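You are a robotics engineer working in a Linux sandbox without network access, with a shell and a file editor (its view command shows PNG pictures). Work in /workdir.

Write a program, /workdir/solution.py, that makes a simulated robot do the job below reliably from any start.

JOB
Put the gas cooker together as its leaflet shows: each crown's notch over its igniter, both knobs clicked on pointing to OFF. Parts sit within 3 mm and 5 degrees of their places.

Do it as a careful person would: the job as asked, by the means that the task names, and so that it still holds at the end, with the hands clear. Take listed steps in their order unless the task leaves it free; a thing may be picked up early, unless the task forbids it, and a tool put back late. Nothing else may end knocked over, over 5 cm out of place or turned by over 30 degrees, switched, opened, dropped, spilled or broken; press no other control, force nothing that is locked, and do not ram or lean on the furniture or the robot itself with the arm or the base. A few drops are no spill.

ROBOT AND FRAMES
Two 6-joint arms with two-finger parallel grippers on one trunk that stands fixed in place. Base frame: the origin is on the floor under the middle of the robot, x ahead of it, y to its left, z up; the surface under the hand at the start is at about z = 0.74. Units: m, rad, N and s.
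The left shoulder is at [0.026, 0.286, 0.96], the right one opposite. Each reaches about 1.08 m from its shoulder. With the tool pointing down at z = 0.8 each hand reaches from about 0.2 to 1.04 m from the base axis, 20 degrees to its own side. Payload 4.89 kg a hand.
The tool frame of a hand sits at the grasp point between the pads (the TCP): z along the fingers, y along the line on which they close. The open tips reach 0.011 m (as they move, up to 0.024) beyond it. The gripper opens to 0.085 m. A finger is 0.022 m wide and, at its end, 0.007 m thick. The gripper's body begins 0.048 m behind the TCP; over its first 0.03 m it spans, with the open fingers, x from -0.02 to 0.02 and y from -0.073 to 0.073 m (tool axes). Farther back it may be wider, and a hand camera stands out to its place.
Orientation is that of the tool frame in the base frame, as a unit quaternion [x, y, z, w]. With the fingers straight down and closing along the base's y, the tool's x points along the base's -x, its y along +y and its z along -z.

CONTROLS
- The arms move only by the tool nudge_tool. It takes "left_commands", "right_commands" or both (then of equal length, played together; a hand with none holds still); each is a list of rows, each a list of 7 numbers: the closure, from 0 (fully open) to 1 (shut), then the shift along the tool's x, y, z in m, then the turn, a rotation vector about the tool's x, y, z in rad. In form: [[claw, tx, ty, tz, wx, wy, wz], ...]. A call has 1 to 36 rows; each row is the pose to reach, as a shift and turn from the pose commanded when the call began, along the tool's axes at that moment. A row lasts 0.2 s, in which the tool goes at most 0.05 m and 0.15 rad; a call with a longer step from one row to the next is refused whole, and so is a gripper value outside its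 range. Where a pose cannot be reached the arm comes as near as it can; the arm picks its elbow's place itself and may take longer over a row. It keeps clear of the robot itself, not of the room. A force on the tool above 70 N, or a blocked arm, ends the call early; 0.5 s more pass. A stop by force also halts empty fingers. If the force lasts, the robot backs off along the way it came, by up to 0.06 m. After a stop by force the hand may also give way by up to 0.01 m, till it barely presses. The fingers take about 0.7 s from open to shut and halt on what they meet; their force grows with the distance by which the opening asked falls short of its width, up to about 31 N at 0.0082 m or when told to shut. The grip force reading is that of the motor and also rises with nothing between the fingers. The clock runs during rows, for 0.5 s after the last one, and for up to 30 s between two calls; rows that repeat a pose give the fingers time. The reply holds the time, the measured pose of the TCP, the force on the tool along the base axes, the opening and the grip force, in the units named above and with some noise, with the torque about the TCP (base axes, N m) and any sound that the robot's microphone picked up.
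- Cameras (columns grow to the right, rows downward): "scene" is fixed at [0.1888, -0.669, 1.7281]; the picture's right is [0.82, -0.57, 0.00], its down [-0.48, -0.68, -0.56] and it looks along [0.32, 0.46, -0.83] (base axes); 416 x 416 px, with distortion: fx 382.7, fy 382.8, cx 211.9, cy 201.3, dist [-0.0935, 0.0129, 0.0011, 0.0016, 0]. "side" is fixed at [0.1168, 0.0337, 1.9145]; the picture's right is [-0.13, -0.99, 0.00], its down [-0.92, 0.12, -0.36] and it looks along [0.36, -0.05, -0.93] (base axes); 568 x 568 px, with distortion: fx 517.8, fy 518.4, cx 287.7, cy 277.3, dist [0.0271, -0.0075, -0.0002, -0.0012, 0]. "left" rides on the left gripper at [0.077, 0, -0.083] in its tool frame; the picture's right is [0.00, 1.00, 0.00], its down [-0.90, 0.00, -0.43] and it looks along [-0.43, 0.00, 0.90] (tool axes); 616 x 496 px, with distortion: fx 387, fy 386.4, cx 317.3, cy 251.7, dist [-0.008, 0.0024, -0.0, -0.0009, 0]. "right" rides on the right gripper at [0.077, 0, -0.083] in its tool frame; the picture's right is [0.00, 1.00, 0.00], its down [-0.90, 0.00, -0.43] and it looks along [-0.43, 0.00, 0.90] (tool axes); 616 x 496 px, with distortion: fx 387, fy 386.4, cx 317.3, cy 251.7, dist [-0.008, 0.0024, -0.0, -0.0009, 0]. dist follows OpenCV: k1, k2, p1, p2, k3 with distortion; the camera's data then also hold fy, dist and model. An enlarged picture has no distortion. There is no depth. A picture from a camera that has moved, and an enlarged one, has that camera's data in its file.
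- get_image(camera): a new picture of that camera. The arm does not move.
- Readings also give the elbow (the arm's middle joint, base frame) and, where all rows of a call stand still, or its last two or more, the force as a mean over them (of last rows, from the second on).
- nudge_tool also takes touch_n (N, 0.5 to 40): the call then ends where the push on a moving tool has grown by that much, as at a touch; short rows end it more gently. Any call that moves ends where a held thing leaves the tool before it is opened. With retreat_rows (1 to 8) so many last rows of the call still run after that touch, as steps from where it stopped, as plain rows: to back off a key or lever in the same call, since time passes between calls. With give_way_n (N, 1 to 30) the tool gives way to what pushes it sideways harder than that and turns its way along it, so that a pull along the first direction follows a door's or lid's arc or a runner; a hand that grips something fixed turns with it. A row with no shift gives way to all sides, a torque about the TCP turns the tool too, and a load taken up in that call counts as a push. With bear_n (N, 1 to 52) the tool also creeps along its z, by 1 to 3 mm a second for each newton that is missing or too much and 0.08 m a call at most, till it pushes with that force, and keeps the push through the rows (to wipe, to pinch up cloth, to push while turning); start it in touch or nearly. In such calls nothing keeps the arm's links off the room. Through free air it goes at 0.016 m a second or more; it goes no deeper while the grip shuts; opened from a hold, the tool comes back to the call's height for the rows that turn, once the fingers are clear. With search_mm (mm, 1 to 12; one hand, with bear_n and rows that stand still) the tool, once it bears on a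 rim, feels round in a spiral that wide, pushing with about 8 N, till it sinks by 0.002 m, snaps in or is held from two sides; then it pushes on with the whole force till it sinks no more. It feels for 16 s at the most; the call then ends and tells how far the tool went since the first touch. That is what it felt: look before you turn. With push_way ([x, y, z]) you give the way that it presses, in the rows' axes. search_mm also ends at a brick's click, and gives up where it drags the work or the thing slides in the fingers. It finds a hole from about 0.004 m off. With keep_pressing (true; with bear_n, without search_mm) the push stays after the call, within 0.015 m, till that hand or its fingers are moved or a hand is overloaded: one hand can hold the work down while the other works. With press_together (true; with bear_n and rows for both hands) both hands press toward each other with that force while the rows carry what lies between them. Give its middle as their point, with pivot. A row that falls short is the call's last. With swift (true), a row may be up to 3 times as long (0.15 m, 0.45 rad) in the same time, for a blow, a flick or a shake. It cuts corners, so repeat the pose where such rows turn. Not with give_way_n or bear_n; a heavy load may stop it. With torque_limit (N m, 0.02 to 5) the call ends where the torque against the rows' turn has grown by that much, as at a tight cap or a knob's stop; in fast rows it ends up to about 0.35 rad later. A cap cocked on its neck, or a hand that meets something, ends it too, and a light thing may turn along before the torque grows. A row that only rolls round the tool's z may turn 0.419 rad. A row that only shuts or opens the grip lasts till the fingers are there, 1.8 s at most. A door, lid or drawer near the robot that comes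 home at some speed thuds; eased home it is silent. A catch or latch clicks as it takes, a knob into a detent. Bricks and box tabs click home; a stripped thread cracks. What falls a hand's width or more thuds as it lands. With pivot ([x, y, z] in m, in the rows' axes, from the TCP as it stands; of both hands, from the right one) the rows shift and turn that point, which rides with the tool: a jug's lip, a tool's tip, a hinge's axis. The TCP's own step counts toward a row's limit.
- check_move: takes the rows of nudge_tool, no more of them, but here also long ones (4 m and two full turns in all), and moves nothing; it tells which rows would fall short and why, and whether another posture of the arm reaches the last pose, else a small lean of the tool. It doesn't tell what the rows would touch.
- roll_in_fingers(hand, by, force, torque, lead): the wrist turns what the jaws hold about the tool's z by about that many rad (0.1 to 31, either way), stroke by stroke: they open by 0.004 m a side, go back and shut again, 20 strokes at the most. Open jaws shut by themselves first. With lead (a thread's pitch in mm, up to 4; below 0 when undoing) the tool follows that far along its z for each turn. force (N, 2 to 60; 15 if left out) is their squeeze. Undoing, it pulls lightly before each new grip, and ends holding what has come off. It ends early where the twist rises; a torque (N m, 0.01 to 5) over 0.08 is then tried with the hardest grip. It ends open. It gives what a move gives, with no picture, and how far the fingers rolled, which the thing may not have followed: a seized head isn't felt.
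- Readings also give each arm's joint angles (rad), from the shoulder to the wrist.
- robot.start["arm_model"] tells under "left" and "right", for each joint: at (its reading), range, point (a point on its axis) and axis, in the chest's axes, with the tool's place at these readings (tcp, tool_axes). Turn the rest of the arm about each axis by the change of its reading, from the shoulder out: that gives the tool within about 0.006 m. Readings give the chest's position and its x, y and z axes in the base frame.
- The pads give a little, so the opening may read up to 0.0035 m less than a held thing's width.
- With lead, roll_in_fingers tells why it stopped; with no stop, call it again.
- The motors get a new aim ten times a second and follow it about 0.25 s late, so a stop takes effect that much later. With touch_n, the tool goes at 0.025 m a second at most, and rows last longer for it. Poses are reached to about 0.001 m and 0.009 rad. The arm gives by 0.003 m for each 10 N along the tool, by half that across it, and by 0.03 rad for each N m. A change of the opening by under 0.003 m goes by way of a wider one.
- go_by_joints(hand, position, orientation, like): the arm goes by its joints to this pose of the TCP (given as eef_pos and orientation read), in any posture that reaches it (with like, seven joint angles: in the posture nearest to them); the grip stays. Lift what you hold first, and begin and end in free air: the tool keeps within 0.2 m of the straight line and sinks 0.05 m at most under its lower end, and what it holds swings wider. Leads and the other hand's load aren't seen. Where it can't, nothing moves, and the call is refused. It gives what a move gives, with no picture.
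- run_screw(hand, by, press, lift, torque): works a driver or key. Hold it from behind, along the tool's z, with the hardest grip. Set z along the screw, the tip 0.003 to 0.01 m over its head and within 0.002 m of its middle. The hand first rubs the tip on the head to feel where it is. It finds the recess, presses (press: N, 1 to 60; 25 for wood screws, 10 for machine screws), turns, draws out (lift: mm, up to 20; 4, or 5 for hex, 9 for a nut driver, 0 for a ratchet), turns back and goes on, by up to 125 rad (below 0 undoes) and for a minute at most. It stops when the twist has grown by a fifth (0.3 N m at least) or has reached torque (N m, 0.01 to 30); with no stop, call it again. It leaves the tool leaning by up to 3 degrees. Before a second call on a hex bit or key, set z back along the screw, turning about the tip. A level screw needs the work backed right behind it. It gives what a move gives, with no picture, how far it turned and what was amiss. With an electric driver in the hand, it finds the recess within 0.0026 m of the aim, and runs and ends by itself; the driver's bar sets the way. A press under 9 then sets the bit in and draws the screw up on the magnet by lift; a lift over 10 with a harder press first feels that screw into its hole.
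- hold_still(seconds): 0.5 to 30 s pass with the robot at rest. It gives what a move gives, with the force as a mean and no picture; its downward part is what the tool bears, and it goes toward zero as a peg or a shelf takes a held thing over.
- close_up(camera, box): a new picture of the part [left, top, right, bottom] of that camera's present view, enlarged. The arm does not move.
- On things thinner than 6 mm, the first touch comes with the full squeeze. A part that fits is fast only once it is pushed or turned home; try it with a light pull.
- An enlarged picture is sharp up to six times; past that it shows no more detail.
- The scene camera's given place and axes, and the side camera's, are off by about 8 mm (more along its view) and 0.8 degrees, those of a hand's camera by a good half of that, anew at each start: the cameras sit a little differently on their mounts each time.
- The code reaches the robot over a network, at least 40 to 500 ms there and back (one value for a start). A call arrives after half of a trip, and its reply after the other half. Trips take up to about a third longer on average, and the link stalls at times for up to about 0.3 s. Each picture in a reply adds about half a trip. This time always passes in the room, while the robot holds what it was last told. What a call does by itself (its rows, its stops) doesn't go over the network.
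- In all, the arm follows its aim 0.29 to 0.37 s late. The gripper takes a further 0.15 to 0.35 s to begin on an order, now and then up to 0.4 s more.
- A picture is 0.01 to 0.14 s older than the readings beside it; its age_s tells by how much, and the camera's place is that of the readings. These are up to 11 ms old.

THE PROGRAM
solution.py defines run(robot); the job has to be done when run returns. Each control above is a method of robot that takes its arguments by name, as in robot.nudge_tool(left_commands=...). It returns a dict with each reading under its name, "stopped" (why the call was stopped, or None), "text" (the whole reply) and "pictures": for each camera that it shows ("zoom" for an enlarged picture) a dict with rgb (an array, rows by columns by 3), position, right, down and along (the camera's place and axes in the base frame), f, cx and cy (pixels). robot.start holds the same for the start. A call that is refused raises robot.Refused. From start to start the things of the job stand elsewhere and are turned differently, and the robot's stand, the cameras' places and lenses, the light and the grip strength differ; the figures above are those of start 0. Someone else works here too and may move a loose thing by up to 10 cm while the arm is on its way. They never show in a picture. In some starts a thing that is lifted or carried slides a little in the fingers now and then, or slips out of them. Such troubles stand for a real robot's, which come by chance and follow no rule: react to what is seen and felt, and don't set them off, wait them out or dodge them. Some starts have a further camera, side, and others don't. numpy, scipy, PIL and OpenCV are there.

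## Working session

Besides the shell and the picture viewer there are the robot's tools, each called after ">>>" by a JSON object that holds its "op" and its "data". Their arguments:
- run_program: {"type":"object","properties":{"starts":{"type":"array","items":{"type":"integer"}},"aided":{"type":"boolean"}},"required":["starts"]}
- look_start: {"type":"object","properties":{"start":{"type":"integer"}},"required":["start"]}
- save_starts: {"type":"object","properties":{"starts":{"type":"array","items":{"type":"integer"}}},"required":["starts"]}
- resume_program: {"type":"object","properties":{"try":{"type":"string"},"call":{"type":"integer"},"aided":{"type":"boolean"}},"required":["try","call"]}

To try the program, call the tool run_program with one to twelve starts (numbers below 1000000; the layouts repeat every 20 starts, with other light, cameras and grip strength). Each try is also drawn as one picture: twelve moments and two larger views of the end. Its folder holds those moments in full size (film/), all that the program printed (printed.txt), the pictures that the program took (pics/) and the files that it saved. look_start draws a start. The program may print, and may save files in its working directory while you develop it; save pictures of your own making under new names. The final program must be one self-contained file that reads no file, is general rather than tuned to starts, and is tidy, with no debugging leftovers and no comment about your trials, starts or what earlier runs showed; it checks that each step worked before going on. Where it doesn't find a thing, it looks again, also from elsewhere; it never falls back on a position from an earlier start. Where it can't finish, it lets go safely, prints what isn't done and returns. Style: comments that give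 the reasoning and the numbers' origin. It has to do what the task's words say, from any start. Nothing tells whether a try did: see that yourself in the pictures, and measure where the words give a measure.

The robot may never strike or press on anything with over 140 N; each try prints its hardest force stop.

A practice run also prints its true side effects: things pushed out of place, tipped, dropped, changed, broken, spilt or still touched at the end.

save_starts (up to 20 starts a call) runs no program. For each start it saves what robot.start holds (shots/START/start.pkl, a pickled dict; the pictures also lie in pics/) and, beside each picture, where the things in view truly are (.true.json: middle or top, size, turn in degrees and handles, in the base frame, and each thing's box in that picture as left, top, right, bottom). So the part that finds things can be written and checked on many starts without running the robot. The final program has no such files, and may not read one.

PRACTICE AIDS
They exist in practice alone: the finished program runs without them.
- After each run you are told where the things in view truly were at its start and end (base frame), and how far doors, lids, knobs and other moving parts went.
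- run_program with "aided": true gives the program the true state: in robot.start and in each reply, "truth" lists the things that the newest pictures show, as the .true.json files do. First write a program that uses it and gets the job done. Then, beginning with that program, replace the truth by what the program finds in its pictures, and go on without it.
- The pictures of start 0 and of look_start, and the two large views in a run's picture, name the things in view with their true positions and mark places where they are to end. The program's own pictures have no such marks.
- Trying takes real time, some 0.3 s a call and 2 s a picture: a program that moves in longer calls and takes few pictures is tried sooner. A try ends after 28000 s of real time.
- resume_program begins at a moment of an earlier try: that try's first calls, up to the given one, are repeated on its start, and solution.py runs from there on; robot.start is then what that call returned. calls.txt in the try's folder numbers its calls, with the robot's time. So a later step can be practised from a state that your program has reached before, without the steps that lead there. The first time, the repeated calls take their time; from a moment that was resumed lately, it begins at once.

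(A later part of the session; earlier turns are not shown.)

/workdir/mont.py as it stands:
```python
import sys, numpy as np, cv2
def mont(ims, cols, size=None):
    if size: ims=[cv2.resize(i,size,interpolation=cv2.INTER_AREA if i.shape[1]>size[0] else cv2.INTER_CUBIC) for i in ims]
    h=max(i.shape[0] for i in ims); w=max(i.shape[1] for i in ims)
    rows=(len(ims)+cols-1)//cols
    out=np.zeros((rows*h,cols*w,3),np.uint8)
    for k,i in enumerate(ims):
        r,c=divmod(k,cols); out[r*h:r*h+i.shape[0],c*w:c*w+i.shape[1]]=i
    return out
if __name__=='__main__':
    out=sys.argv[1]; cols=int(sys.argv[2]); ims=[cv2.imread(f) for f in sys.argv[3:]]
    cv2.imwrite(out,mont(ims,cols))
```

View /workdir/v/side_a.png

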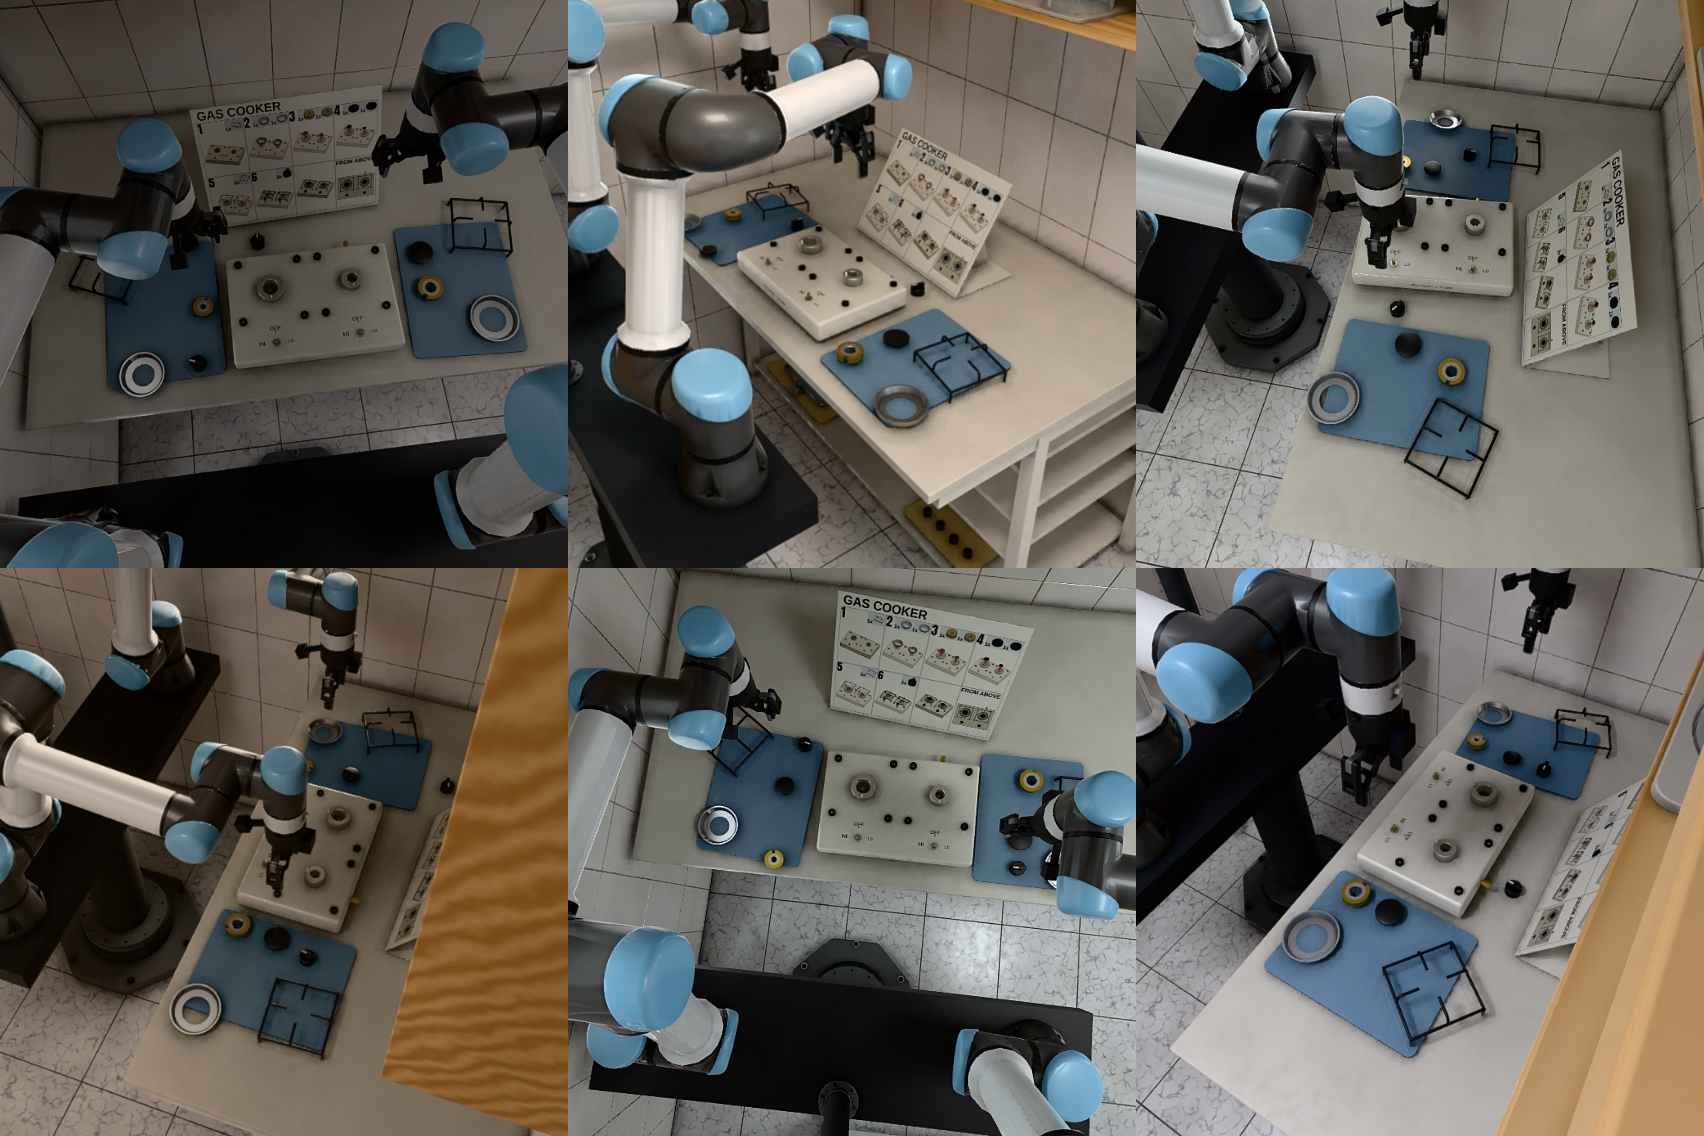

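View /workdir/v/scene_a.png

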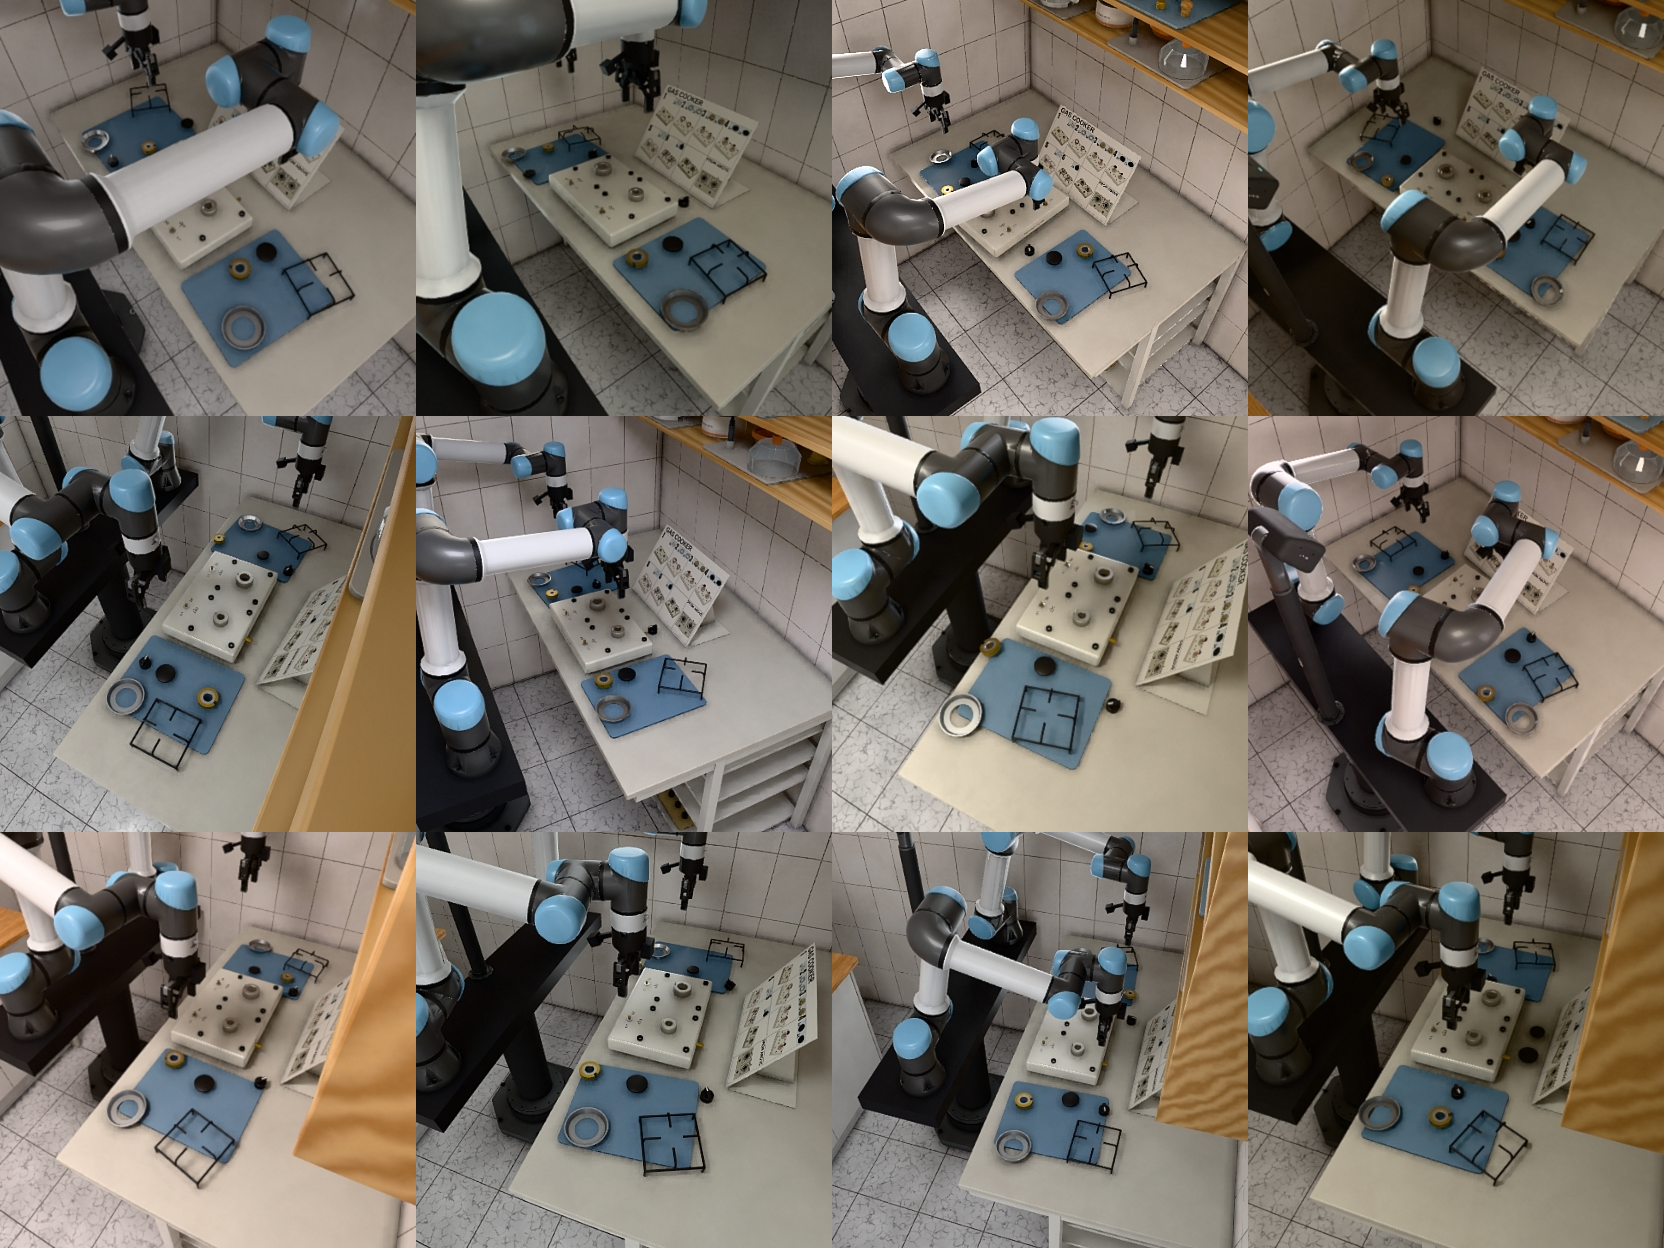

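```bash
cd /workdir; cat > truthlib.py <<'E'
import json,glob,numpy as np
def truth(i):
    out=[]
    for c in ['side','scene','left','right']:
        for t in json.load(open(f'/workdir/shots/{i}/pics/000_{c}.true.json'))['things']:
            if not any(o['name']==t['name'] and np.linalg.norm(np.array(o['centre'])-t['centre'])<0.005 for o in out):
                out.append(t)
    return out
E
python3 - <<'E'
import sys; sys.path.insert(0,'/workdir')
from truthlib import *
import pickle
short={'cooker body':'BODY','large drip pan':'Lpan','large burner crown':'Lcr','large cooker ring cap':'Lcap','square cooker grid':'grid','small drip pan':'Span','small burner crown':'Scr','small cooker ring cap':'Scap','gas knob':'knob','parts board':'board','gas cooker leaflet':'leaf'}
order=list(short)
for i in range(20):
    th=truth(i)
    s=pickle.load(open(f'/workdir/shots/{i}/start.pkl','rb'))
    th.sort(key=lambda t: order.index(t['name']) if t['name'] in order else 99)
    print(i,'L',s['left_eef_pos'],'R',s['right_eef_pos'], s['chest position'])
    print('   '+' | '.join(f"{short.get(t['name'],t['name'])} {t['centre'][0]:.2f},{t['centre'][1]:.2f},{t['centre'][2]:.3f} y{t['yaw']:.0f}"+(f" t{t['tilt']}" if t['tilt'] else '') for t in th))
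E
```

```text
0 L [0.5374, 0.159, 1.0706] R [0.6315, -0.255, 1.0851] [-0.0002, 0.0002, 0.96]
   BODY 0.50,-0.07,0.788 y-90 | Lpan 0.41,-0.48,0.756 y-57 | Lcr 0.50,-0.35,0.760 y137 | Lcap 0.59,-0.35,0.756 y-21 | grid 0.65,-0.50,0.772 y78 t3 | grid 0.64,0.39,0.772 y156 t3 | Span 0.38,0.32,0.756 y-170 | Scr 0.52,0.18,0.760 y-26 | Scap 0.69,0.21,0.756 y80 | knob 0.68,0.04,0.754 y-94 | knob 0.39,0.20,0.762 y-20 | board 0.53,0.28,0.744 y-88 | board 0.50,-0.42,0.744 y-93 | leaf 0.83,-0.06,0.873 y-87
1 L [0.612, 0.4008, 1.0852] R [0.5537, -0.0866, 1.1155] [0.0, 0.0001, 0.9601]
   BODY 0.55,0.03,0.788 y-90 | Lpan 0.44,-0.42,0.756 y-70 | Lcr 0.45,-0.24,0.760 y-146 | Lcap 0.56,-0.25,0.756 y-105 | grid 0.61,-0.40,0.772 y83 t3 | grid 0.68,0.46,0.772 y-99 t2 | Span 0.40,0.50,0.756 y90 | Scr 0.53,0.46,0.760 y2 | Scap 0.39,0.33,0.756 y38 | knob 0.73,-0.12,0.754 y78 | knob 0.65,0.31,0.762 y-92 | board 0.55,0.40,0.744 y-88 | board 0.56,-0.33,0.744 y-91 | leaf 0.89,0.01,0.873 y-91
2 L [0.5588, 0.2599, 1.0414] R [0.5873, -0.2379, 1.0341] [0.0001, -0.0003, 0.96]
   BODY 0.65,-0.04,0.788 y5 | Lpan 0.51,-0.46,0.756 y150 | Lcr 0.74,-0.36,0.760 y-99 | Lcap 0.64,-0.32,0.756 y-90 | grid 0.77,-0.52,0.772 y72 t3 | grid 0.82,0.32,0.772 y94 t3 | Span 0.61,0.40,0.755 y-74 t9 | Scr 0.52,0.20,0.760 y-64 | Scap 0.60,0.20,0.756 y-13 | knob 0.60,-0.23,0.754 y146 | knob 0.70,0.28,0.762 y-100 | board 0.65,0.26,0.744 y-90 | board 0.65,-0.40,0.744 y-90
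3 L [0.6025, 0.2475, 1.0468] R [0.6673, -0.2821, 1.077] [-0.0, 0.0, 0.9602]
   BODY 0.65,-0.02,0.788 y-90 | Lpan 0.53,-0.48,0.756 y-79 t9 | Lcr 0.54,-0.27,0.760 y-145 | Lcap 0.64,-0.27,0.756 y-90 | grid 0.75,-0.43,0.772 y93 t3 | grid 0.71,0.45,0.772 y112 t3 | Span 0.54,0.40,0.756 y98 | Scr 0.53,0.24,0.760 y-6 | Scap 0.66,0.27,0.756 y-75 | knob 0.72,-0.29,0.762 y78 | knob 0.91,0.32,0.754 y-166 | board 0.67,0.34,0.744 y-87 | board 0.65,-0.35,0.744 y-90
4 L [0.704, 0.2674, 1.0134] R [0.5109, -0.3113, 1.0428] [-0.0001, 0.0001, 0.9601]
   BODY 0.60,-0.07,0.788 y-90 | Lpan 0.49,-0.49,0.756 y-170 | Lcr 0.70,-0.39,0.760 y-10 | Lcap 0.55,-0.38,0.756 y-83 | grid 0.65,-0.53,0.772 y1 t3 | grid 0.73,0.36,0.772 y-36 t3 | Span 0.51,0.37,0.756 y-79 | Scr 0.43,0.22,0.760 y11 | Scap 0.62,0.22,0.756 y-75 | knob 0.48,-0.38,0.762 y2 | knob 0.74,0.18,0.762 y168 | board 0.60,0.28,0.744 y-95 | board 0.60,-0.40,0.744 y-90
5 L [0.5955, 0.3496, 1.037] R [0.5671, -0.2302, 1.0864] [0.0, -0.0001, 0.96]
   BODY 0.60,-0.02,0.788 y-90 | Lpan 0.49,-0.39,0.756 y-18 | Lcr 0.51,-0.27,0.760 y75 | Lcap 0.59,-0.27,0.756 y-90 | grid 0.74,-0.37,0.776 y142 | grid 0.74,0.45,0.772 y-70 t2 | Span 0.50,0.41,0.756 y-9 | Scr 0.51,0.27,0.760 y40 | Scap 0.62,0.27,0.756 y-160 | knob 0.78,-0.09,0.754 y89 | knob 0.70,0.27,0.762 y-178 | board 0.63,0.34,0.744 y-84 | board 0.60,-0.35,0.744 y-90
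6 L [0.6375, 0.1769, 1.0529] R [0.5315, -0.2652, 1.0705] [0.0, 0.0, 0.96]
   BODY 0.55,-0.07,0.788 y-90 | Lpan 0.41,-0.53,0.754 y-170 t7 | Lcr 0.38,-0.33,0.757 y172 t21 | Lcap 0.54,-0.32,0.756 y-90 | grid 0.61,-0.45,0.776 y-76 | grid 0.67,0.35,0.772 y122 t3 | Span 0.49,0.39,0.756 y-82 | Scr 0.46,0.17,0.760 y98 | Scap 0.44,0.29,0.756 y75 | knob 0.74,-0.34,0.754 y127 | knob 0.69,0.17,0.762 y-113 | board 0.56,0.27,0.744 y-92 | board 0.55,-0.40,0.744 y-90 | leaf 0.88,-0.05,0.873 y-91
7 L [0.5538, 0.37, 1.0257] R [0.5562, -0.0694, 1.1111] [0.0001, -0.0002, 0.9599]
   BODY 0.51,0.07,0.788 y-174 | Lpan 0.39,-0.39,0.755 y-77 t8 | Lcr 0.36,-0.25,0.760 y42 | Lcap 0.54,-0.20,0.756 y79 | grid 0.57,-0.34,0.772 y75 t3 | grid 0.55,0.54,0.772 y93 t3 | Span 0.39,0.52,0.756 y-104 | Scr 0.46,0.27,0.752 y-149 | Scap 0.53,0.34,0.756 y-144 | knob 0.65,-0.18,0.762 y-74 | knob 0.67,0.35,0.762 y-67 | board 0.52,0.42,0.744 y-87 | board 0.50,-0.25,0.744 y-90 | leaf 0.84,0.10,0.873 y-91
8 L [0.5304, 0.1818, 1.112] R [0.5707, -0.3428, 1.0209] [-0.0001, -0.0, 0.9601]
   BODY 0.60,-0.07,0.788 y-90 | Lpan 0.49,-0.53,0.756 y-63 t9 | Lcr 0.52,-0.32,0.760 y-146 | Lcap 0.64,-0.36,0.756 y-69 | grid 0.70,-0.54,0.772 y-14 t3 | grid 0.75,0.35,0.772 y82 t3 | Span 0.53,0.40,0.756 y-135 | Scr 0.70,0.22,0.760 y-160 | Scap 0.57,0.22,0.756 y-95 | knob 0.78,-0.29,0.762 y-42 | knob 0.75,0.16,0.762 y-24 | board 0.63,-0.41,0.744 y-91 | board 0.61,0.27,0.744 y-91
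9 L [0.5744, 0.3341, 1.0184] R [0.5364, -0.1626, 1.0291] [-0.0001, 0.0001, 0.9601]
   BODY 0.60,0.03,0.788 y-90 | Lpan 0.51,-0.42,0.756 y125 | Lcr 0.45,-0.26,0.760 y-25 | Lcap 0.59,-0.25,0.756 y22 | grid 0.72,-0.40,0.772 y-158 t3 | grid 0.73,0.48,0.772 y-178 t3 | Span 0.47,0.40,0.756 y167 | Scr 0.43,0.26,0.755 y4 t36 | Scap 0.63,0.32,0.756 y-128 | knob 0.78,-0.23,0.754 y26 | knob 0.78,0.28,0.759 y65 t20 | board 0.60,0.36,0.744 y-90 | board 0.60,-0.33,0.744 y-84
10 L [0.6236, 0.1963, 1.0616] R [0.6263, -0.2519, 1.016] [0.0002, 0.0001, 0.96]
   BODY 0.50,-0.07,0.788 y-90 | Lpan 0.42,-0.56,0.756 y20 | Lcr 0.40,-0.39,0.760 y21 | Lcap 0.55,-0.34,0.756 y165 | grid 0.66,-0.49,0.772 y0 t3 | grid 0.57,0.44,0.772 y19 t3 | Span 0.41,0.42,0.756 y175 | Scr 0.65,0.22,0.760 y75 | Scap 0.43,0.25,0.756 y-105 | knob 0.66,-0.35,0.762 y-164 | knob 0.68,0.09,0.754 y-103 | board 0.51,-0.42,0.744 y-87 | board 0.50,0.30,0.744 y-87 | leaf 0.83,-0.11,0.873 y-90
11 L [0.5453, 0.1293, 1.0576] R [0.5401, -0.3423, 1.0742] [-0.0001, 0.0001, 0.96]
   BODY 0.50,-0.07,0.788 y-90 | Lpan 0.36,-0.46,0.756 y-149 | Lcr 0.52,-0.42,0.760 y25 | Lcap 0.69,-0.12,0.748 y94 | grid 0.66,-0.46,0.772 y-110 t3 | grid 0.60,0.36,0.772 y18 t2 | Span 0.40,0.35,0.756 y141 | Scr 0.33,0.17,0.755 y59 t36 | Scap 0.69,-0.01,0.748 y80 | knob 0.53,-0.32,0.762 y-140 | knob 0.49,0.17,0.762 y48 | board 0.50,-0.40,0.744 y-90 | board 0.50,0.26,0.744 y-90 | leaf 0.83,-0.08,0.873 y-91
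12 L [0.6199, 0.2904, 1.0771] R [0.5211, -0.2069, 1.0159] [-0.0001, 0.0001, 0.9599]
   BODY 0.65,-0.07,0.788 y-90 | Lpan 0.59,-0.50,0.756 y27 | Lcr 0.49,-0.33,0.760 y-60 | Lcap 0.64,-0.32,0.756 y-90 | grid 0.78,-0.50,0.772 y-10 t2 | grid 0.75,0.39,0.772 y64 t3 | Span 0.54,0.38,0.756 y-162 | Scr 0.84,0.12,0.752 y-27 | Scap 0.64,0.18,0.756 y-90 | knob 0.83,-0.10,0.754 y134 | knob 0.72,0.18,0.762 y-51 | board 0.65,0.26,0.744 y-90 | board 0.65,-0.40,0.744 y-90
13 L [0.6607, 0.2493, 1.0345] R [0.657, -0.3846, 1.0376] [-0.0, 0.0001, 0.96]
   BODY 0.50,-0.07,0.788 y-90 | Lpan 0.39,-0.49,0.756 y-123 | Lcr 0.33,-0.33,0.756 y-97 t20 | Lcap 0.49,-0.32,0.756 y-90 | grid 0.64,-0.50,0.772 y-58 t3 | grid 0.59,0.39,0.772 y72 t3 | Span 0.42,0.39,0.756 y113 | Scr 0.30,-0.12,0.752 y-169 | Scap 0.54,0.16,0.756 y87 | knob 0.57,-0.34,0.762 y38 | knob 0.69,0.23,0.762 y-134 | board 0.53,0.27,0.744 y-91 | board 0.50,-0.40,0.744 y-90 | leaf 0.82,-0.10,0.873 y-95
14 L [0.6006, 0.1267, 1.0939] R [0.6119, -0.3698, 1.0479] [-0.0001, -0.0001, 0.96]
   BODY 0.55,-0.07,0.788 y-90 | Lpan 0.43,-0.53,0.756 y-38 | Lcr 0.42,-0.39,0.760 y28 | Lcap 0.56,-0.35,0.756 y-172 | grid 0.67,-0.49,0.772 y-86 t3 | grid 0.64,0.38,0.772 y-122 t3 | Span 0.45,0.38,0.756 y-60 | Scr 0.45,0.20,0.760 y-100 | Scap 0.58,0.24,0.756 y-2 | knob 0.67,-0.35,0.762 y86 | knob 0.73,-0.05,0.754 y6 | board 0.55,-0.41,0.744 y-86 | board 0.57,0.26,0.744 y-90 | leaf 0.88,-0.09,0.873 y-88
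15 L [0.5543, 0.3354, 1.053] R [0.5455, -0.1287, 1.0344] [-0.0001, -0.0001, 0.9601]
   BODY 0.55,0.06,0.788 y180 | Lpan 0.44,-0.43,0.756 y102 | Lcr 0.43,-0.23,0.760 y-36 | Lcap 0.54,-0.22,0.756 y-90 | grid 0.69,-0.34,0.776 y-42 | grid 0.70,0.42,0.772 y-98 t3 | Span 0.47,0.47,0.756 y-178 | Scr 0.49,0.36,0.760 y-66 | Scap 0.50,0.25,0.756 y-156 | knob 0.51,-0.11,0.754 y-82 | knob 0.69,0.29,0.762 y132 | board 0.56,0.36,0.744 y-91 | board 0.55,-0.30,0.744 y-90 | leaf 0.86,0.01,0.873 y-90
16 L [0.6844, 0.3261, 1.0637] R [0.576, -0.2956, 1.0265] [-0.0001, -0.0, 0.9599]
   BODY 0.56,-0.07,0.788 y8 | Lpan 0.48,-0.47,0.756 y-113 | Lcr 0.42,-0.33,0.760 y-124 | Lcap 0.57,-0.32,0.756 y-92 | grid 0.70,-0.52,0.772 y-168 t2 | grid 0.66,0.34,0.772 y-96 t3 | Span 0.42,0.42,0.756 y-127 t11 | Scr 0.61,0.18,0.760 y62 | Scap 0.40,0.31,0.756 y-156 | knob 0.71,-0.31,0.762 y-171 | knob 0.52,0.36,0.762 y-73 | board 0.58,-0.40,0.744 y-92 | board 0.56,0.30,0.744 y-96 | leaf 0.88,-0.06,0.873 y-90
17 L [0.6317, 0.1603, 1.0101] R [0.5542, -0.3603, 1.0736] [-0.0001, -0.0, 0.9599]
   BODY 0.55,-0.07,0.788 y-90 | Lpan 0.41,-0.48,0.756 y81 | Lcr 0.53,-0.48,0.760 y63 | Lcap 0.39,-0.36,0.753 y142 t24 | grid 0.70,-0.50,0.772 y142 t3 | grid 0.68,0.39,0.772 y-96 t2 | Span 0.50,0.39,0.756 y-73 | Scr 0.47,0.20,0.760 y-11 | Scap 0.56,0.18,0.756 y-39 | knob 0.67,-0.33,0.762 y-13 | knob 0.64,0.21,0.762 y97 | board 0.55,0.27,0.744 y-91 | board 0.56,-0.43,0.744 y-93 | leaf 0.87,-0.04,0.873 y-91
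18 L [0.6426, 0.3122, 1.0344] R [0.5534, -0.0895, 1.019] [0.0, -0.0, 0.96]
   BODY 0.60,0.03,0.788 y-90 | Lpan 0.48,-0.47,0.755 y-20 t9 | Lcr 0.48,-0.26,0.760 y-137 | Lcap 0.61,-0.40,0.756 y-171 | grid 0.76,-0.36,0.772 y175 t3 | grid 0.73,0.48,0.772 y135 t3 | Span 0.48,0.50,0.755 y39 t9 | Scr 0.49,0.31,0.760 y-110 | Scap 0.73,0.27,0.756 y89 | knob 0.42,-0.12,0.754 y-165 | knob 0.55,0.40,0.762 y-174 | board 0.61,0.37,0.744 y-87 | board 0.60,-0.33,0.744 y-82 | leaf 0.92,0.07,0.873 y-87
19 L [0.6813, 0.2809, 1.0508] R [0.5178, -0.2151, 1.0861] [0.0, 0.0001, 0.9599]
   BODY 0.60,-0.07,0.788 y-90 | Lpan 0.52,-0.51,0.756 y19 | Lcr 0.49,-0.32,0.760 y-145 | Lcap 0.59,-0.32,0.756 y-90 | grid 0.74,-0.45,0.772 y78 t3 | grid 0.70,0.39,0.772 y-143 t3 | Span 0.52,0.39,0.756 y-141 | Scr 0.45,0.17,0.760 y168 | Scap 0.59,0.18,0.756 y-90 | knob 0.78,-0.29,0.760 y1 t23 | knob 0.75,0.26,0.762 y3 | board 0.60,0.26,0.744 y-90 | board 0.60,-0.40,0.744 y-90
```

>>> {"op": "look_start", "data": {"start": 2}}

```text
t: 0.0
left_eef_pos: [0.5588, 0.2599, 1.0414]
left_orientation: [0.0, 1.0, 0.0, 0.0]
left_wrist_force: [0.5, -0.4, -0.7]
left_torque: [0.01, -0.02, -0.05]
left_gripper_width: 0.085
left_grasp_force: 0.1
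left_joint angles: [0.052, 0.065, 0.0, 1.766, 1.831, 1.571, 0.052]
left_elbow: [0.0853, 0.414, 1.3831]
right_eef_pos: [0.5873, -0.2379, 1.0341]
right_orientation: [0.0, 1.0, 0.0, 0.0]
right_wrist_force: [-0.3, -1.1, 0.2]
right_torque: [0.0, 0.03, 0.0]
right_gripper_width: 0.0854
right_grasp_force: 0.0
right_joint angles: [0.091, 0.15, 0.0, 1.689, 1.84, 1.571, 0.091]
right_elbow: [0.1228, -0.4092, 1.3801]
chest position: [0.0001, -0.0003, 0.96]
chest axes: [[1.0, 0.0, 0.0], [0.0, 1.0, 0.0], [0.0, 0.0, 1.0]]
pictures: runs/002_start2/pics/000_scene.png, runs/002_start2/pics/000_right.png, runs/002_start2/pics/000_left.png, runs/002_start2/pics/000_side.png
```

```bash
cd /workdir; python3 mont.py v/s2.png 2 runs/002_start2/pics/000_right.png runs/002_start2/pics/000_left.png runs/002_start2/pics/000_side.png runs/002_start2/pics/000_scene.png; python3 -c "
import cv2
from mont import mont
cv2.imwrite('v/side_c.png',mont([cv2.imread(f'shots/{i}/pics/000_side.png') for i in [7,15,16,13,9,11]],3))
"
```

```text
(no output)
```

View /workdir/v/s2.png

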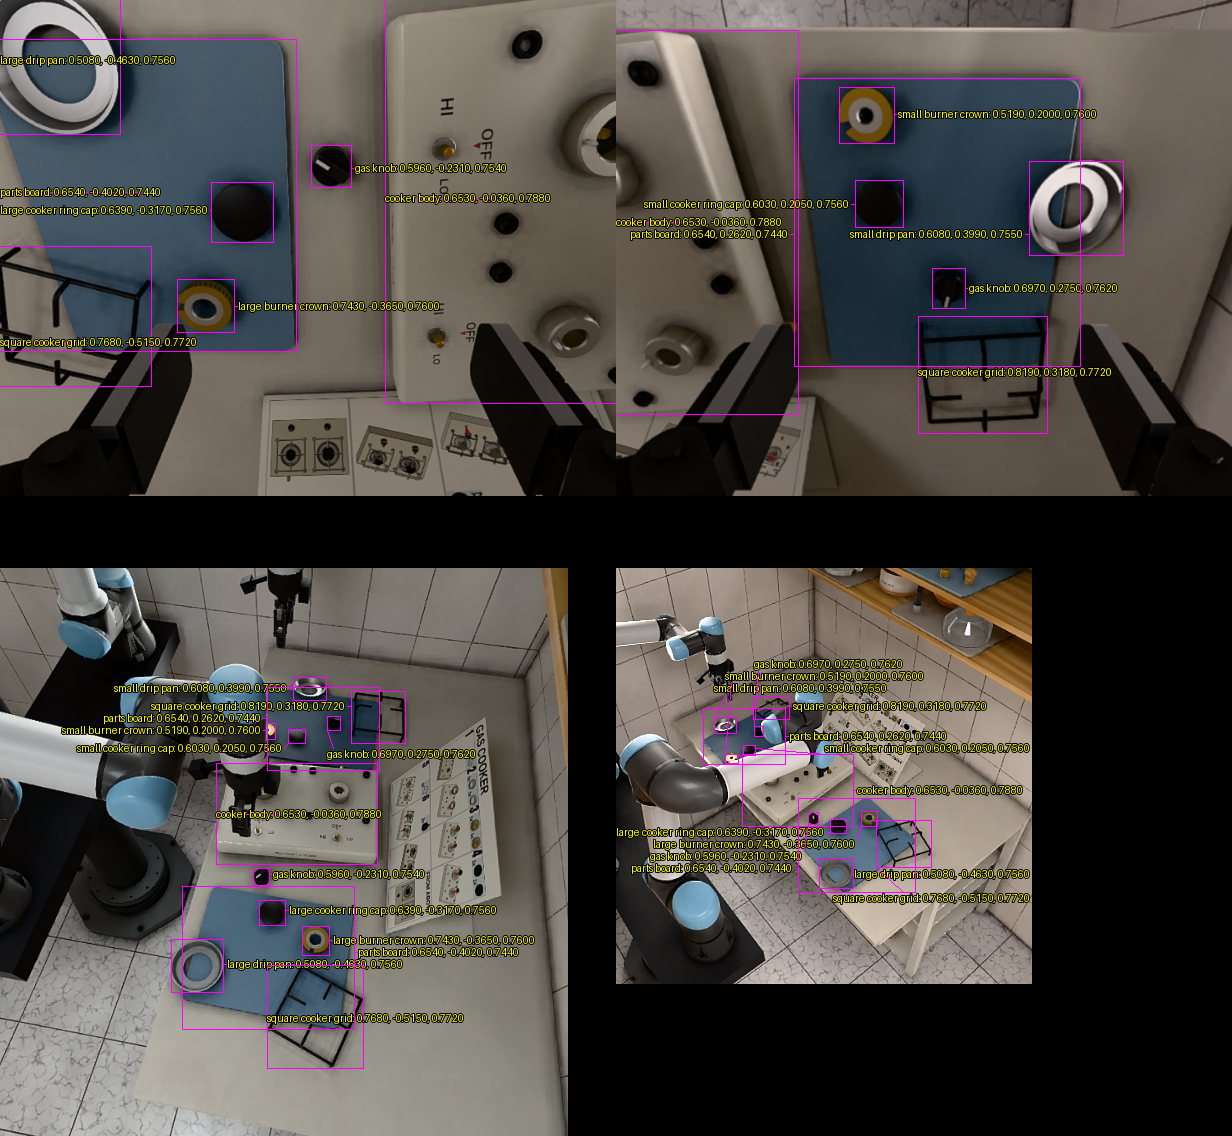

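View /workdir/v/side_c.png

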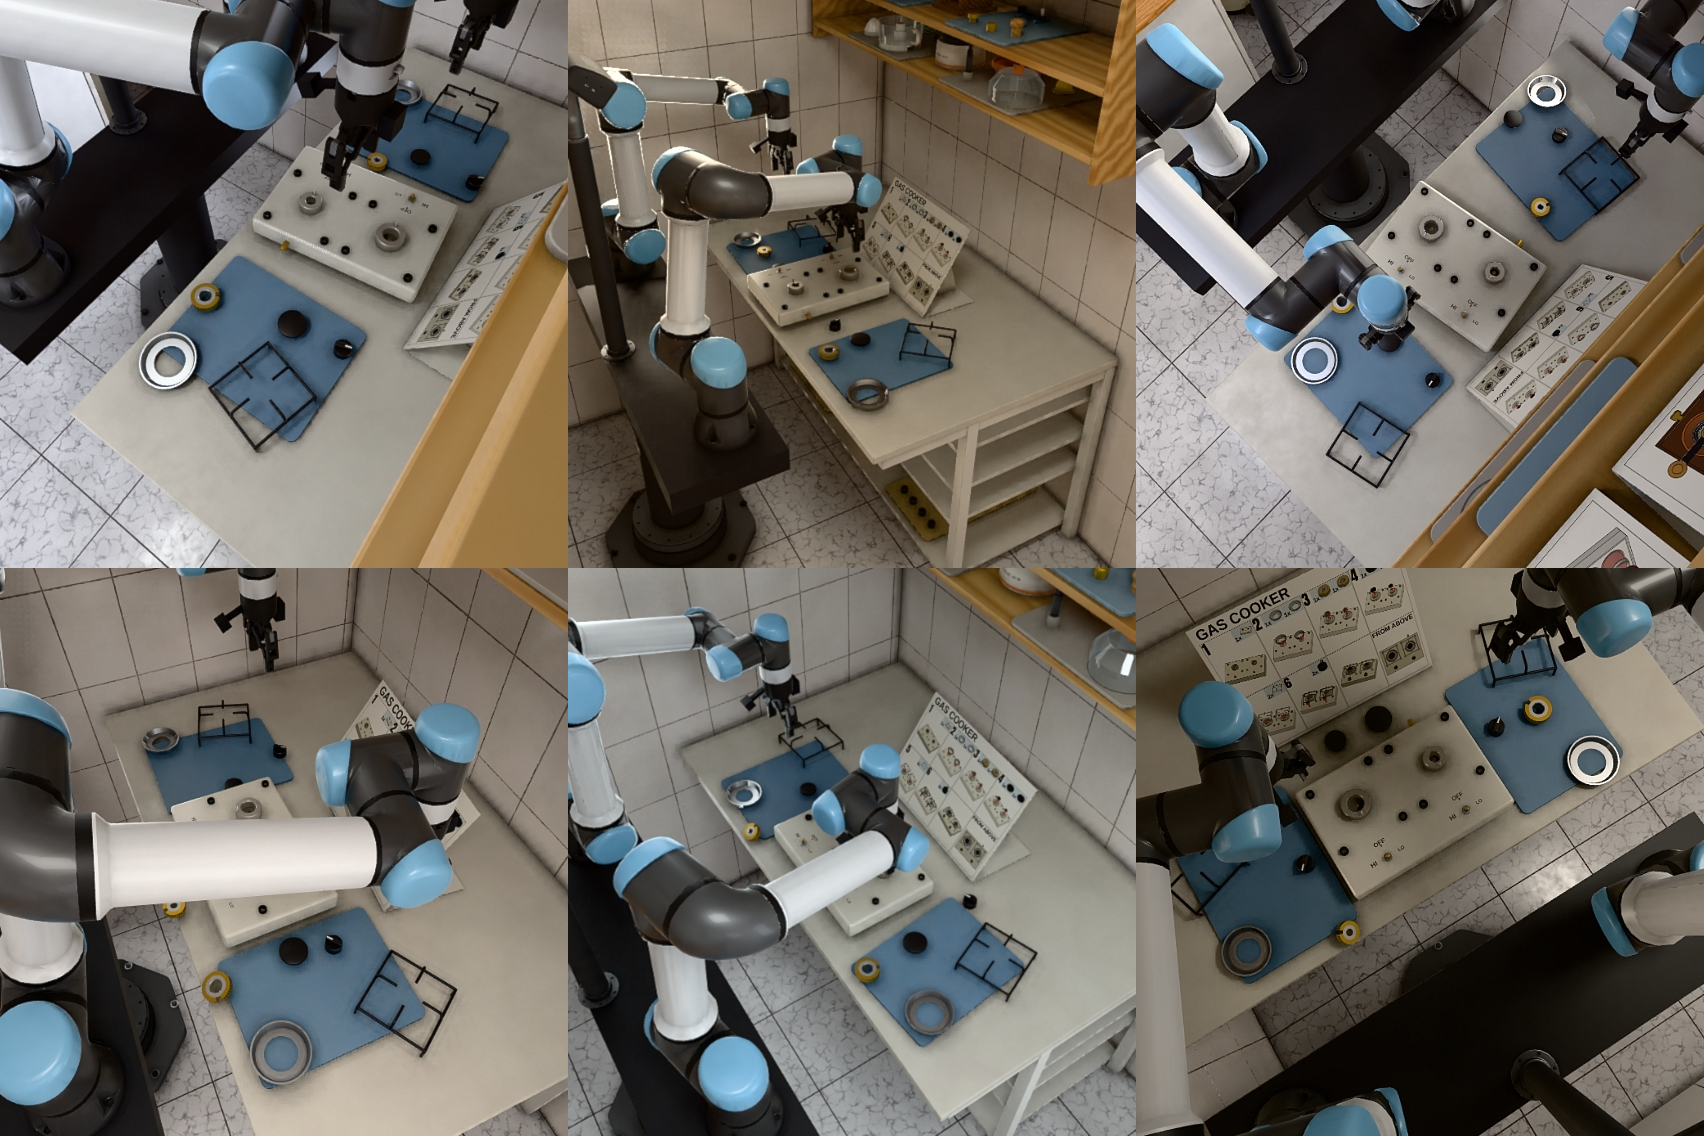

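```bash
cd /workdir; cat > lib0.py <<'E'
import numpy as np, cv2, pickle, time
from scipy.spatial.transform import Rotation as Rot
DOWN=np.array([[-1.,0,0],[0,1,0],[0,0,-1]])
CAM=np.array([0.077,0,-0.083])
def Rz(a): return Rot.from_rotvec([0,0,a]).as_matrix()
def Ry(a): return Rot.from_rotvec([0,a,0]).as_matrix()
def Rx(a): return Rot.from_rotvec([a,0,0]).as_matrix()
class Bot:
    def __init__(s,robot):
        s.r=robot; s.last=robot.start; s.claw={'left':0.,'right':0.}; s.n=0
    def pose(s,h):
        return np.array(s.last[h+'_eef_pos']), Rot.from_quat(s.last[h+'_orientation']).as_matrix()
    def rows(s,h,p,R,step=0.04,turn=0.13,claw=None):
        p0,R0=s.pose(h); d=R0.T@(np.array(p)-p0); w=Rot.from_matrix(R0.T@R).as_rotvec()
        n=int(max(1,np.ceil(np.linalg.norm(d)/step),np.ceil(np.linalg.norm(w)/turn)))
        c=s.claw[h] if claw is None else claw
        return [[c,*(d*k/n),*(w*k/n)] for k in range(1,n+1)]
    def move(s,h,p,R=None,step=0.04,claw=None,hold=0,**kw):
        if R is None: R=s.pose(h)[1]
        if claw is not None: s.claw[h]=claw
        for _ in range(5):
            rows=s.rows(h,p,R,step)
            rows+= [rows[-1]]*hold
            s.last=s.r.nudge_tool(**{h+'_commands':[[float(v) for v in r] for r in rows[:36]]},**kw)
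            if len(rows)<=36 or s.last['stopped']: break
        return s.last
    def grip(s,h,c,n=1):
        s.claw[h]=c
        s.last=s.r.nudge_tool(**{h+'_commands':[[c,0,0,0,0,0,0]]*n}); return s.last
    def look(s,h,target,dist,yaw=0,tilt=0,**kw):
        # tilt: camera's axis from straight down
        R=Rz(yaw)@Ry(-(tilt-np.arcsin(.43)))@DOWN
        along=R@np.array([-.43,0,.9028]); c=np.array(target)-dist*along
        return s.move(h,c-R@CAM,R,**kw)
    def save(s,name,rep,cam=None):
        for k,p in rep['pictures'].items():
            if cam and k!=cam: continue
            cv2.imwrite(f'{name}.png',p['rgb'][:,:,::-1])
            pickle.dump({**p,'truth':rep.get('truth'),'rd':{a:b for a,b in rep.items() if a not in('pictures','truth')}},open(f'{name}.pkl','wb'))
    def shot(s,name,h):
        rep=s.r.get_image(camera=h); s.save(name,rep,h); return rep
    def zoom(s,name,h,box):
        rep=s.r.close_up(camera=h,box=[int(b) for b in box]); s.save(name,rep,'zoom'); return rep
def project(pic,P):
    d=np.atleast_2d(P)-pic['position']; z=d@pic['along']
    return np.stack([pic['cx']+pic['f']*(d@pic['right'])/z,pic['cy']+pic.get('fy',pic['f'])*(d@pic['down'])/z],-1)
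def show(tag,r,h):
    print(tag,'t',r['t'],'pos',r[h+'_eef_pos'],'F',r[h+'_wrist_force'],'T',r[h+'_torque'],'w',r[h+'_gripper_width'],'g',r[h+'_grasp_force'],'stop',r['stopped'],{k:v for k,v in r.items() if not k.startswith(('left','right','chest')) and k not in('pictures','truth','text','t','stopped')})
E
cat > ex1.py <<'E'
def run(robot):
    b=Bot(robot)
    print(robot.start['truth'])
    t0=time.time()
    r=b.move('left',[0.45,0.45,1.1]); print(r['text'],r.keys(),list(r['pictures']),time.time()-t0)
    r=b.look('right',[0.833,-0.062,0.873],0.30,0,np.radians(54)); print(r['text'],time.time()-t0)
    r=b.shot('leaf','right'); print(r['text'],time.time()-t0)
    for i in range(4):
        for j in range(2):
            r=b.zoom(f'leaf_{j}{i}','right',[30+140*i,60+190*j,30+140*i+160,60+190*j+200])
    print(r['text'],{k:v for k,v in r['pictures']['zoom'].items() if k!='rgb'},r['pictures']['zoom']['rgb'].shape,time.time()-t0)
    b.look('right',[0.50,-0.07,0.81],0.33,0,0)
    b.shot('body','right')
    for nm,p in [('bL',[0.545,0.02,0.82]),('bS',[0.545,-0.16,0.82]),('kL',[0.41,0.02,0.81]),('kS',[0.41,-0.16,0.81]),('Lcr',[0.501,-0.349,0.76]),('Lcap',[0.595,-0.349,0.756]),('Lpan',[0.413,-0.48,0.756]),('grid',[0.645,-0.504,0.772]),('knob',[0.677,0.039,0.754])]:
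        for k,(tilt,yaw,d) in enumerate([(0,0,0.24),(55,0,0.26)]):
            if nm=='knob' and k==1: tilt=25;d=.3
            b.look('right',p,d,yaw,np.radians(tilt))
            w={'grid':150,'Lpan':110}.get(nm,75)
            b.zoom(f'{nm}_{k}','right',[317-w,251-w,317+w,251+w])
    print(time.time()-t0)
E
cat lib0.py ex1.py > solution.py
```

```text
(no output)
```

>>> {"op": "run_program", "data": {"starts": [0], "aided": true}}

```text
start 0: the program ran to its end; ended at 57 s after 49 calls; force stops 0; side effects: none; picture: runs/003_start0/film.png
truly, at the start (base frame, m): cooker body middle [0.504, -0.07, 0.788], turned -90.0 degrees; large drip pan middle [0.413, -0.48, 0.756], turned -57.0 degrees; large burner crown middle [0.501, -0.349, 0.76], turned 137.0 degrees; large cooker ring cap middle [0.595, -0.349, 0.756], turned -21.0 degrees; square cooker grid middle [0.645, -0.504, 0.772], turned 78.0 degrees; small drip pan middle [0.382, 0.323, 0.756], turned -170.0 degrees; small burner crown middle [0.519, 0.18, 0.76], turned -26.0 degrees; small cooker ring cap middle [0.691, 0.207, 0.756], turned 80.0 degrees; square cooker grid middle [0.643, 0.394, 0.772], turned 156.0 degrees; gas knob middle [0.677, 0.039, 0.754], turned -94.0 degrees; gas knob middle [0.392, 0.201, 0.762], turned -20.0 degrees; parts board middle [0.528, 0.276, 0.744], turned -88.0 degrees; gas cooker leaflet middle [0.833, -0.062, 0.873], turned -87.0 degrees; parts board middle [0.503, -0.421, 0.744], turned -93.0 degrees
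truly, at the end (base frame, m): cooker body middle [0.504, -0.07, 0.788], turned -90.0 degrees; large drip pan middle [0.413, -0.48, 0.756], turned -57.0 degrees; large burner crown middle [0.501, -0.349, 0.76], turned 137.0 degrees; large cooker ring cap middle [0.595, -0.349, 0.756], turned -21.0 degrees; square cooker grid middle [0.645, -0.504, 0.772], turned 78.0 degrees; small drip pan middle [0.382, 0.323, 0.756], turned -170.0 degrees; small burner crown middle [0.519, 0.18, 0.76], turned -26.0 degrees; small cooker ring cap middle [0.691, 0.207, 0.756], turned 80.0 degrees; square cooker grid middle [0.643, 0.394, 0.772], turned 156.0 degrees; gas knob middle [0.677, 0.039, 0.754], turned -94.0 degrees; gas knob middle [0.392, 0.201, 0.762], turned -20.0 degrees; gas cooker leaflet middle [0.833, -0.062, 0.873], turned -87.0 degrees; parts board middle [0.528, 0.276, 0.744], turned -88.0 degrees
008], 'yaw': -93.0, 'tilt': 0, 'foot_top_z': [0.74, 0.748]}]
t: 2.4
left_eef_pos: [0.4496, 0.4493, 1.1014]
left_orientation: [0.0, 1.0, -0.002, 0.001]
left_wrist_force: [0.1, 0.8, 0.3]
left_torque: [0.0, 0.02, -0.07]
left_gripper_width: 0.085
left_grasp_force: 0.2
left_joint angles: [-0.429, -0.298, 0.0, 1.927, 1.63, 1.566, -0.429]
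left_elbow: [-0.0513, 0.363, 1.3634]
right_eef_pos: [0.6315, -0.255, 1.0851]
right_orientation: [0.0, 1.0, 0.0, 0.0]
right_wrist_force: [-0.3, -0.7, -0.1]
right_torque: [0.01, 0.02, 0.0]
right_gripper_width: 0.085
right_grasp_force: 0.0
right_joint angles: [0.054, 0.215, 0.0, 1.48, 1.695, 1.571, 0.054]
right_elbow: [0.1523, -0.4091, 1.3761]
left joints allow a turn about the tool's z of: [2.618, -3.491]
chest position: [-0.0002, 0.0002, 0.96]
chest axes: [[1.0, 0.0001, 0.0], [-0.0001, 1.0, 0.0], [0.0, 0.0, 1.0]] dict_keys(['stopped', 'text', 't', 'left_eef_pos', 'left_orientation', 'left_wrist_force', 'left_torque', 'left_gripper_width', 'left_grasp_force', 'left_joint angles', 'left_elbow', 'right_eef_pos', 'right_orientation', 'right_wrist_force', 'right_torque', 'right_gripper_width', 'right_grasp_force', 'right_joint angles', 'right_elbow', "left joints allow a turn about the tool's z of", 'chest position', 'chest axes', 'truth', 'pictures']) [] 1.2264878749847412
t: 4.3
left_eef_pos: [0.4504, 0.4501, 1.1004]
left_orientation: [0.0, 1.0, 0.0, 0.0]
left_wrist_force: [-0.4, 0.2, 0.1]
left_torque: [-0.01, 0.02, -0.01]
left_gripper_width: 0.085
left_grasp_force: 0.2
left_joint angles: [-0.426, -0.295, 0.0, 1.927, 1.634, 1.571, -0.426]
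left_elbow: [-0.0481, 0.3639, 1.3666]
right_eef_pos: [0.6961, -0.0621, 1.0125]
right_orientation: [-0.002, 0.969, 0.0, 0.246]
right_wrist_force: [-0.7, 0.3, 0.4]
right_torque: [0.01, 0.02, -0.01]
right_gripper_width: 0.085
right_grasp_force: 0.0
right_joint angles: [0.387, 0.421, 0.0, 1.592, 2.478, 1.751, 0.342]
right_elbow: [0.2185, -0.3491, 1.3461]
right joints allow a turn about the tool's z of: [2.618, -3.316]
chest position: [-0.0003, 0.0002, 0.96]
chest axes: [[1.0, 0.0001, 0.0], [-0.0001, 1.0, 0.0], [0.0, 0.0, 1.0]] 2.1659445762634277
taken 3.1754205226898193
2.48 times; it has an f, cx and cy of its own {'position': array([ 0.5894, -0.0635,  1.0487]), 'right': array([-0.0038,  1.    ,  0.0023]), 'down': array([5.862e-01, 4.000e-04, 8.101e-01]), 'along': array([ 0.8101,  0.0044, -0.5862]), 'f': 961.1, 'cx': -181.2, 'cy': 4.1, 'age_s': 0.122} (500, 616, 3) 9.802666425704956
50.97825384140015
```

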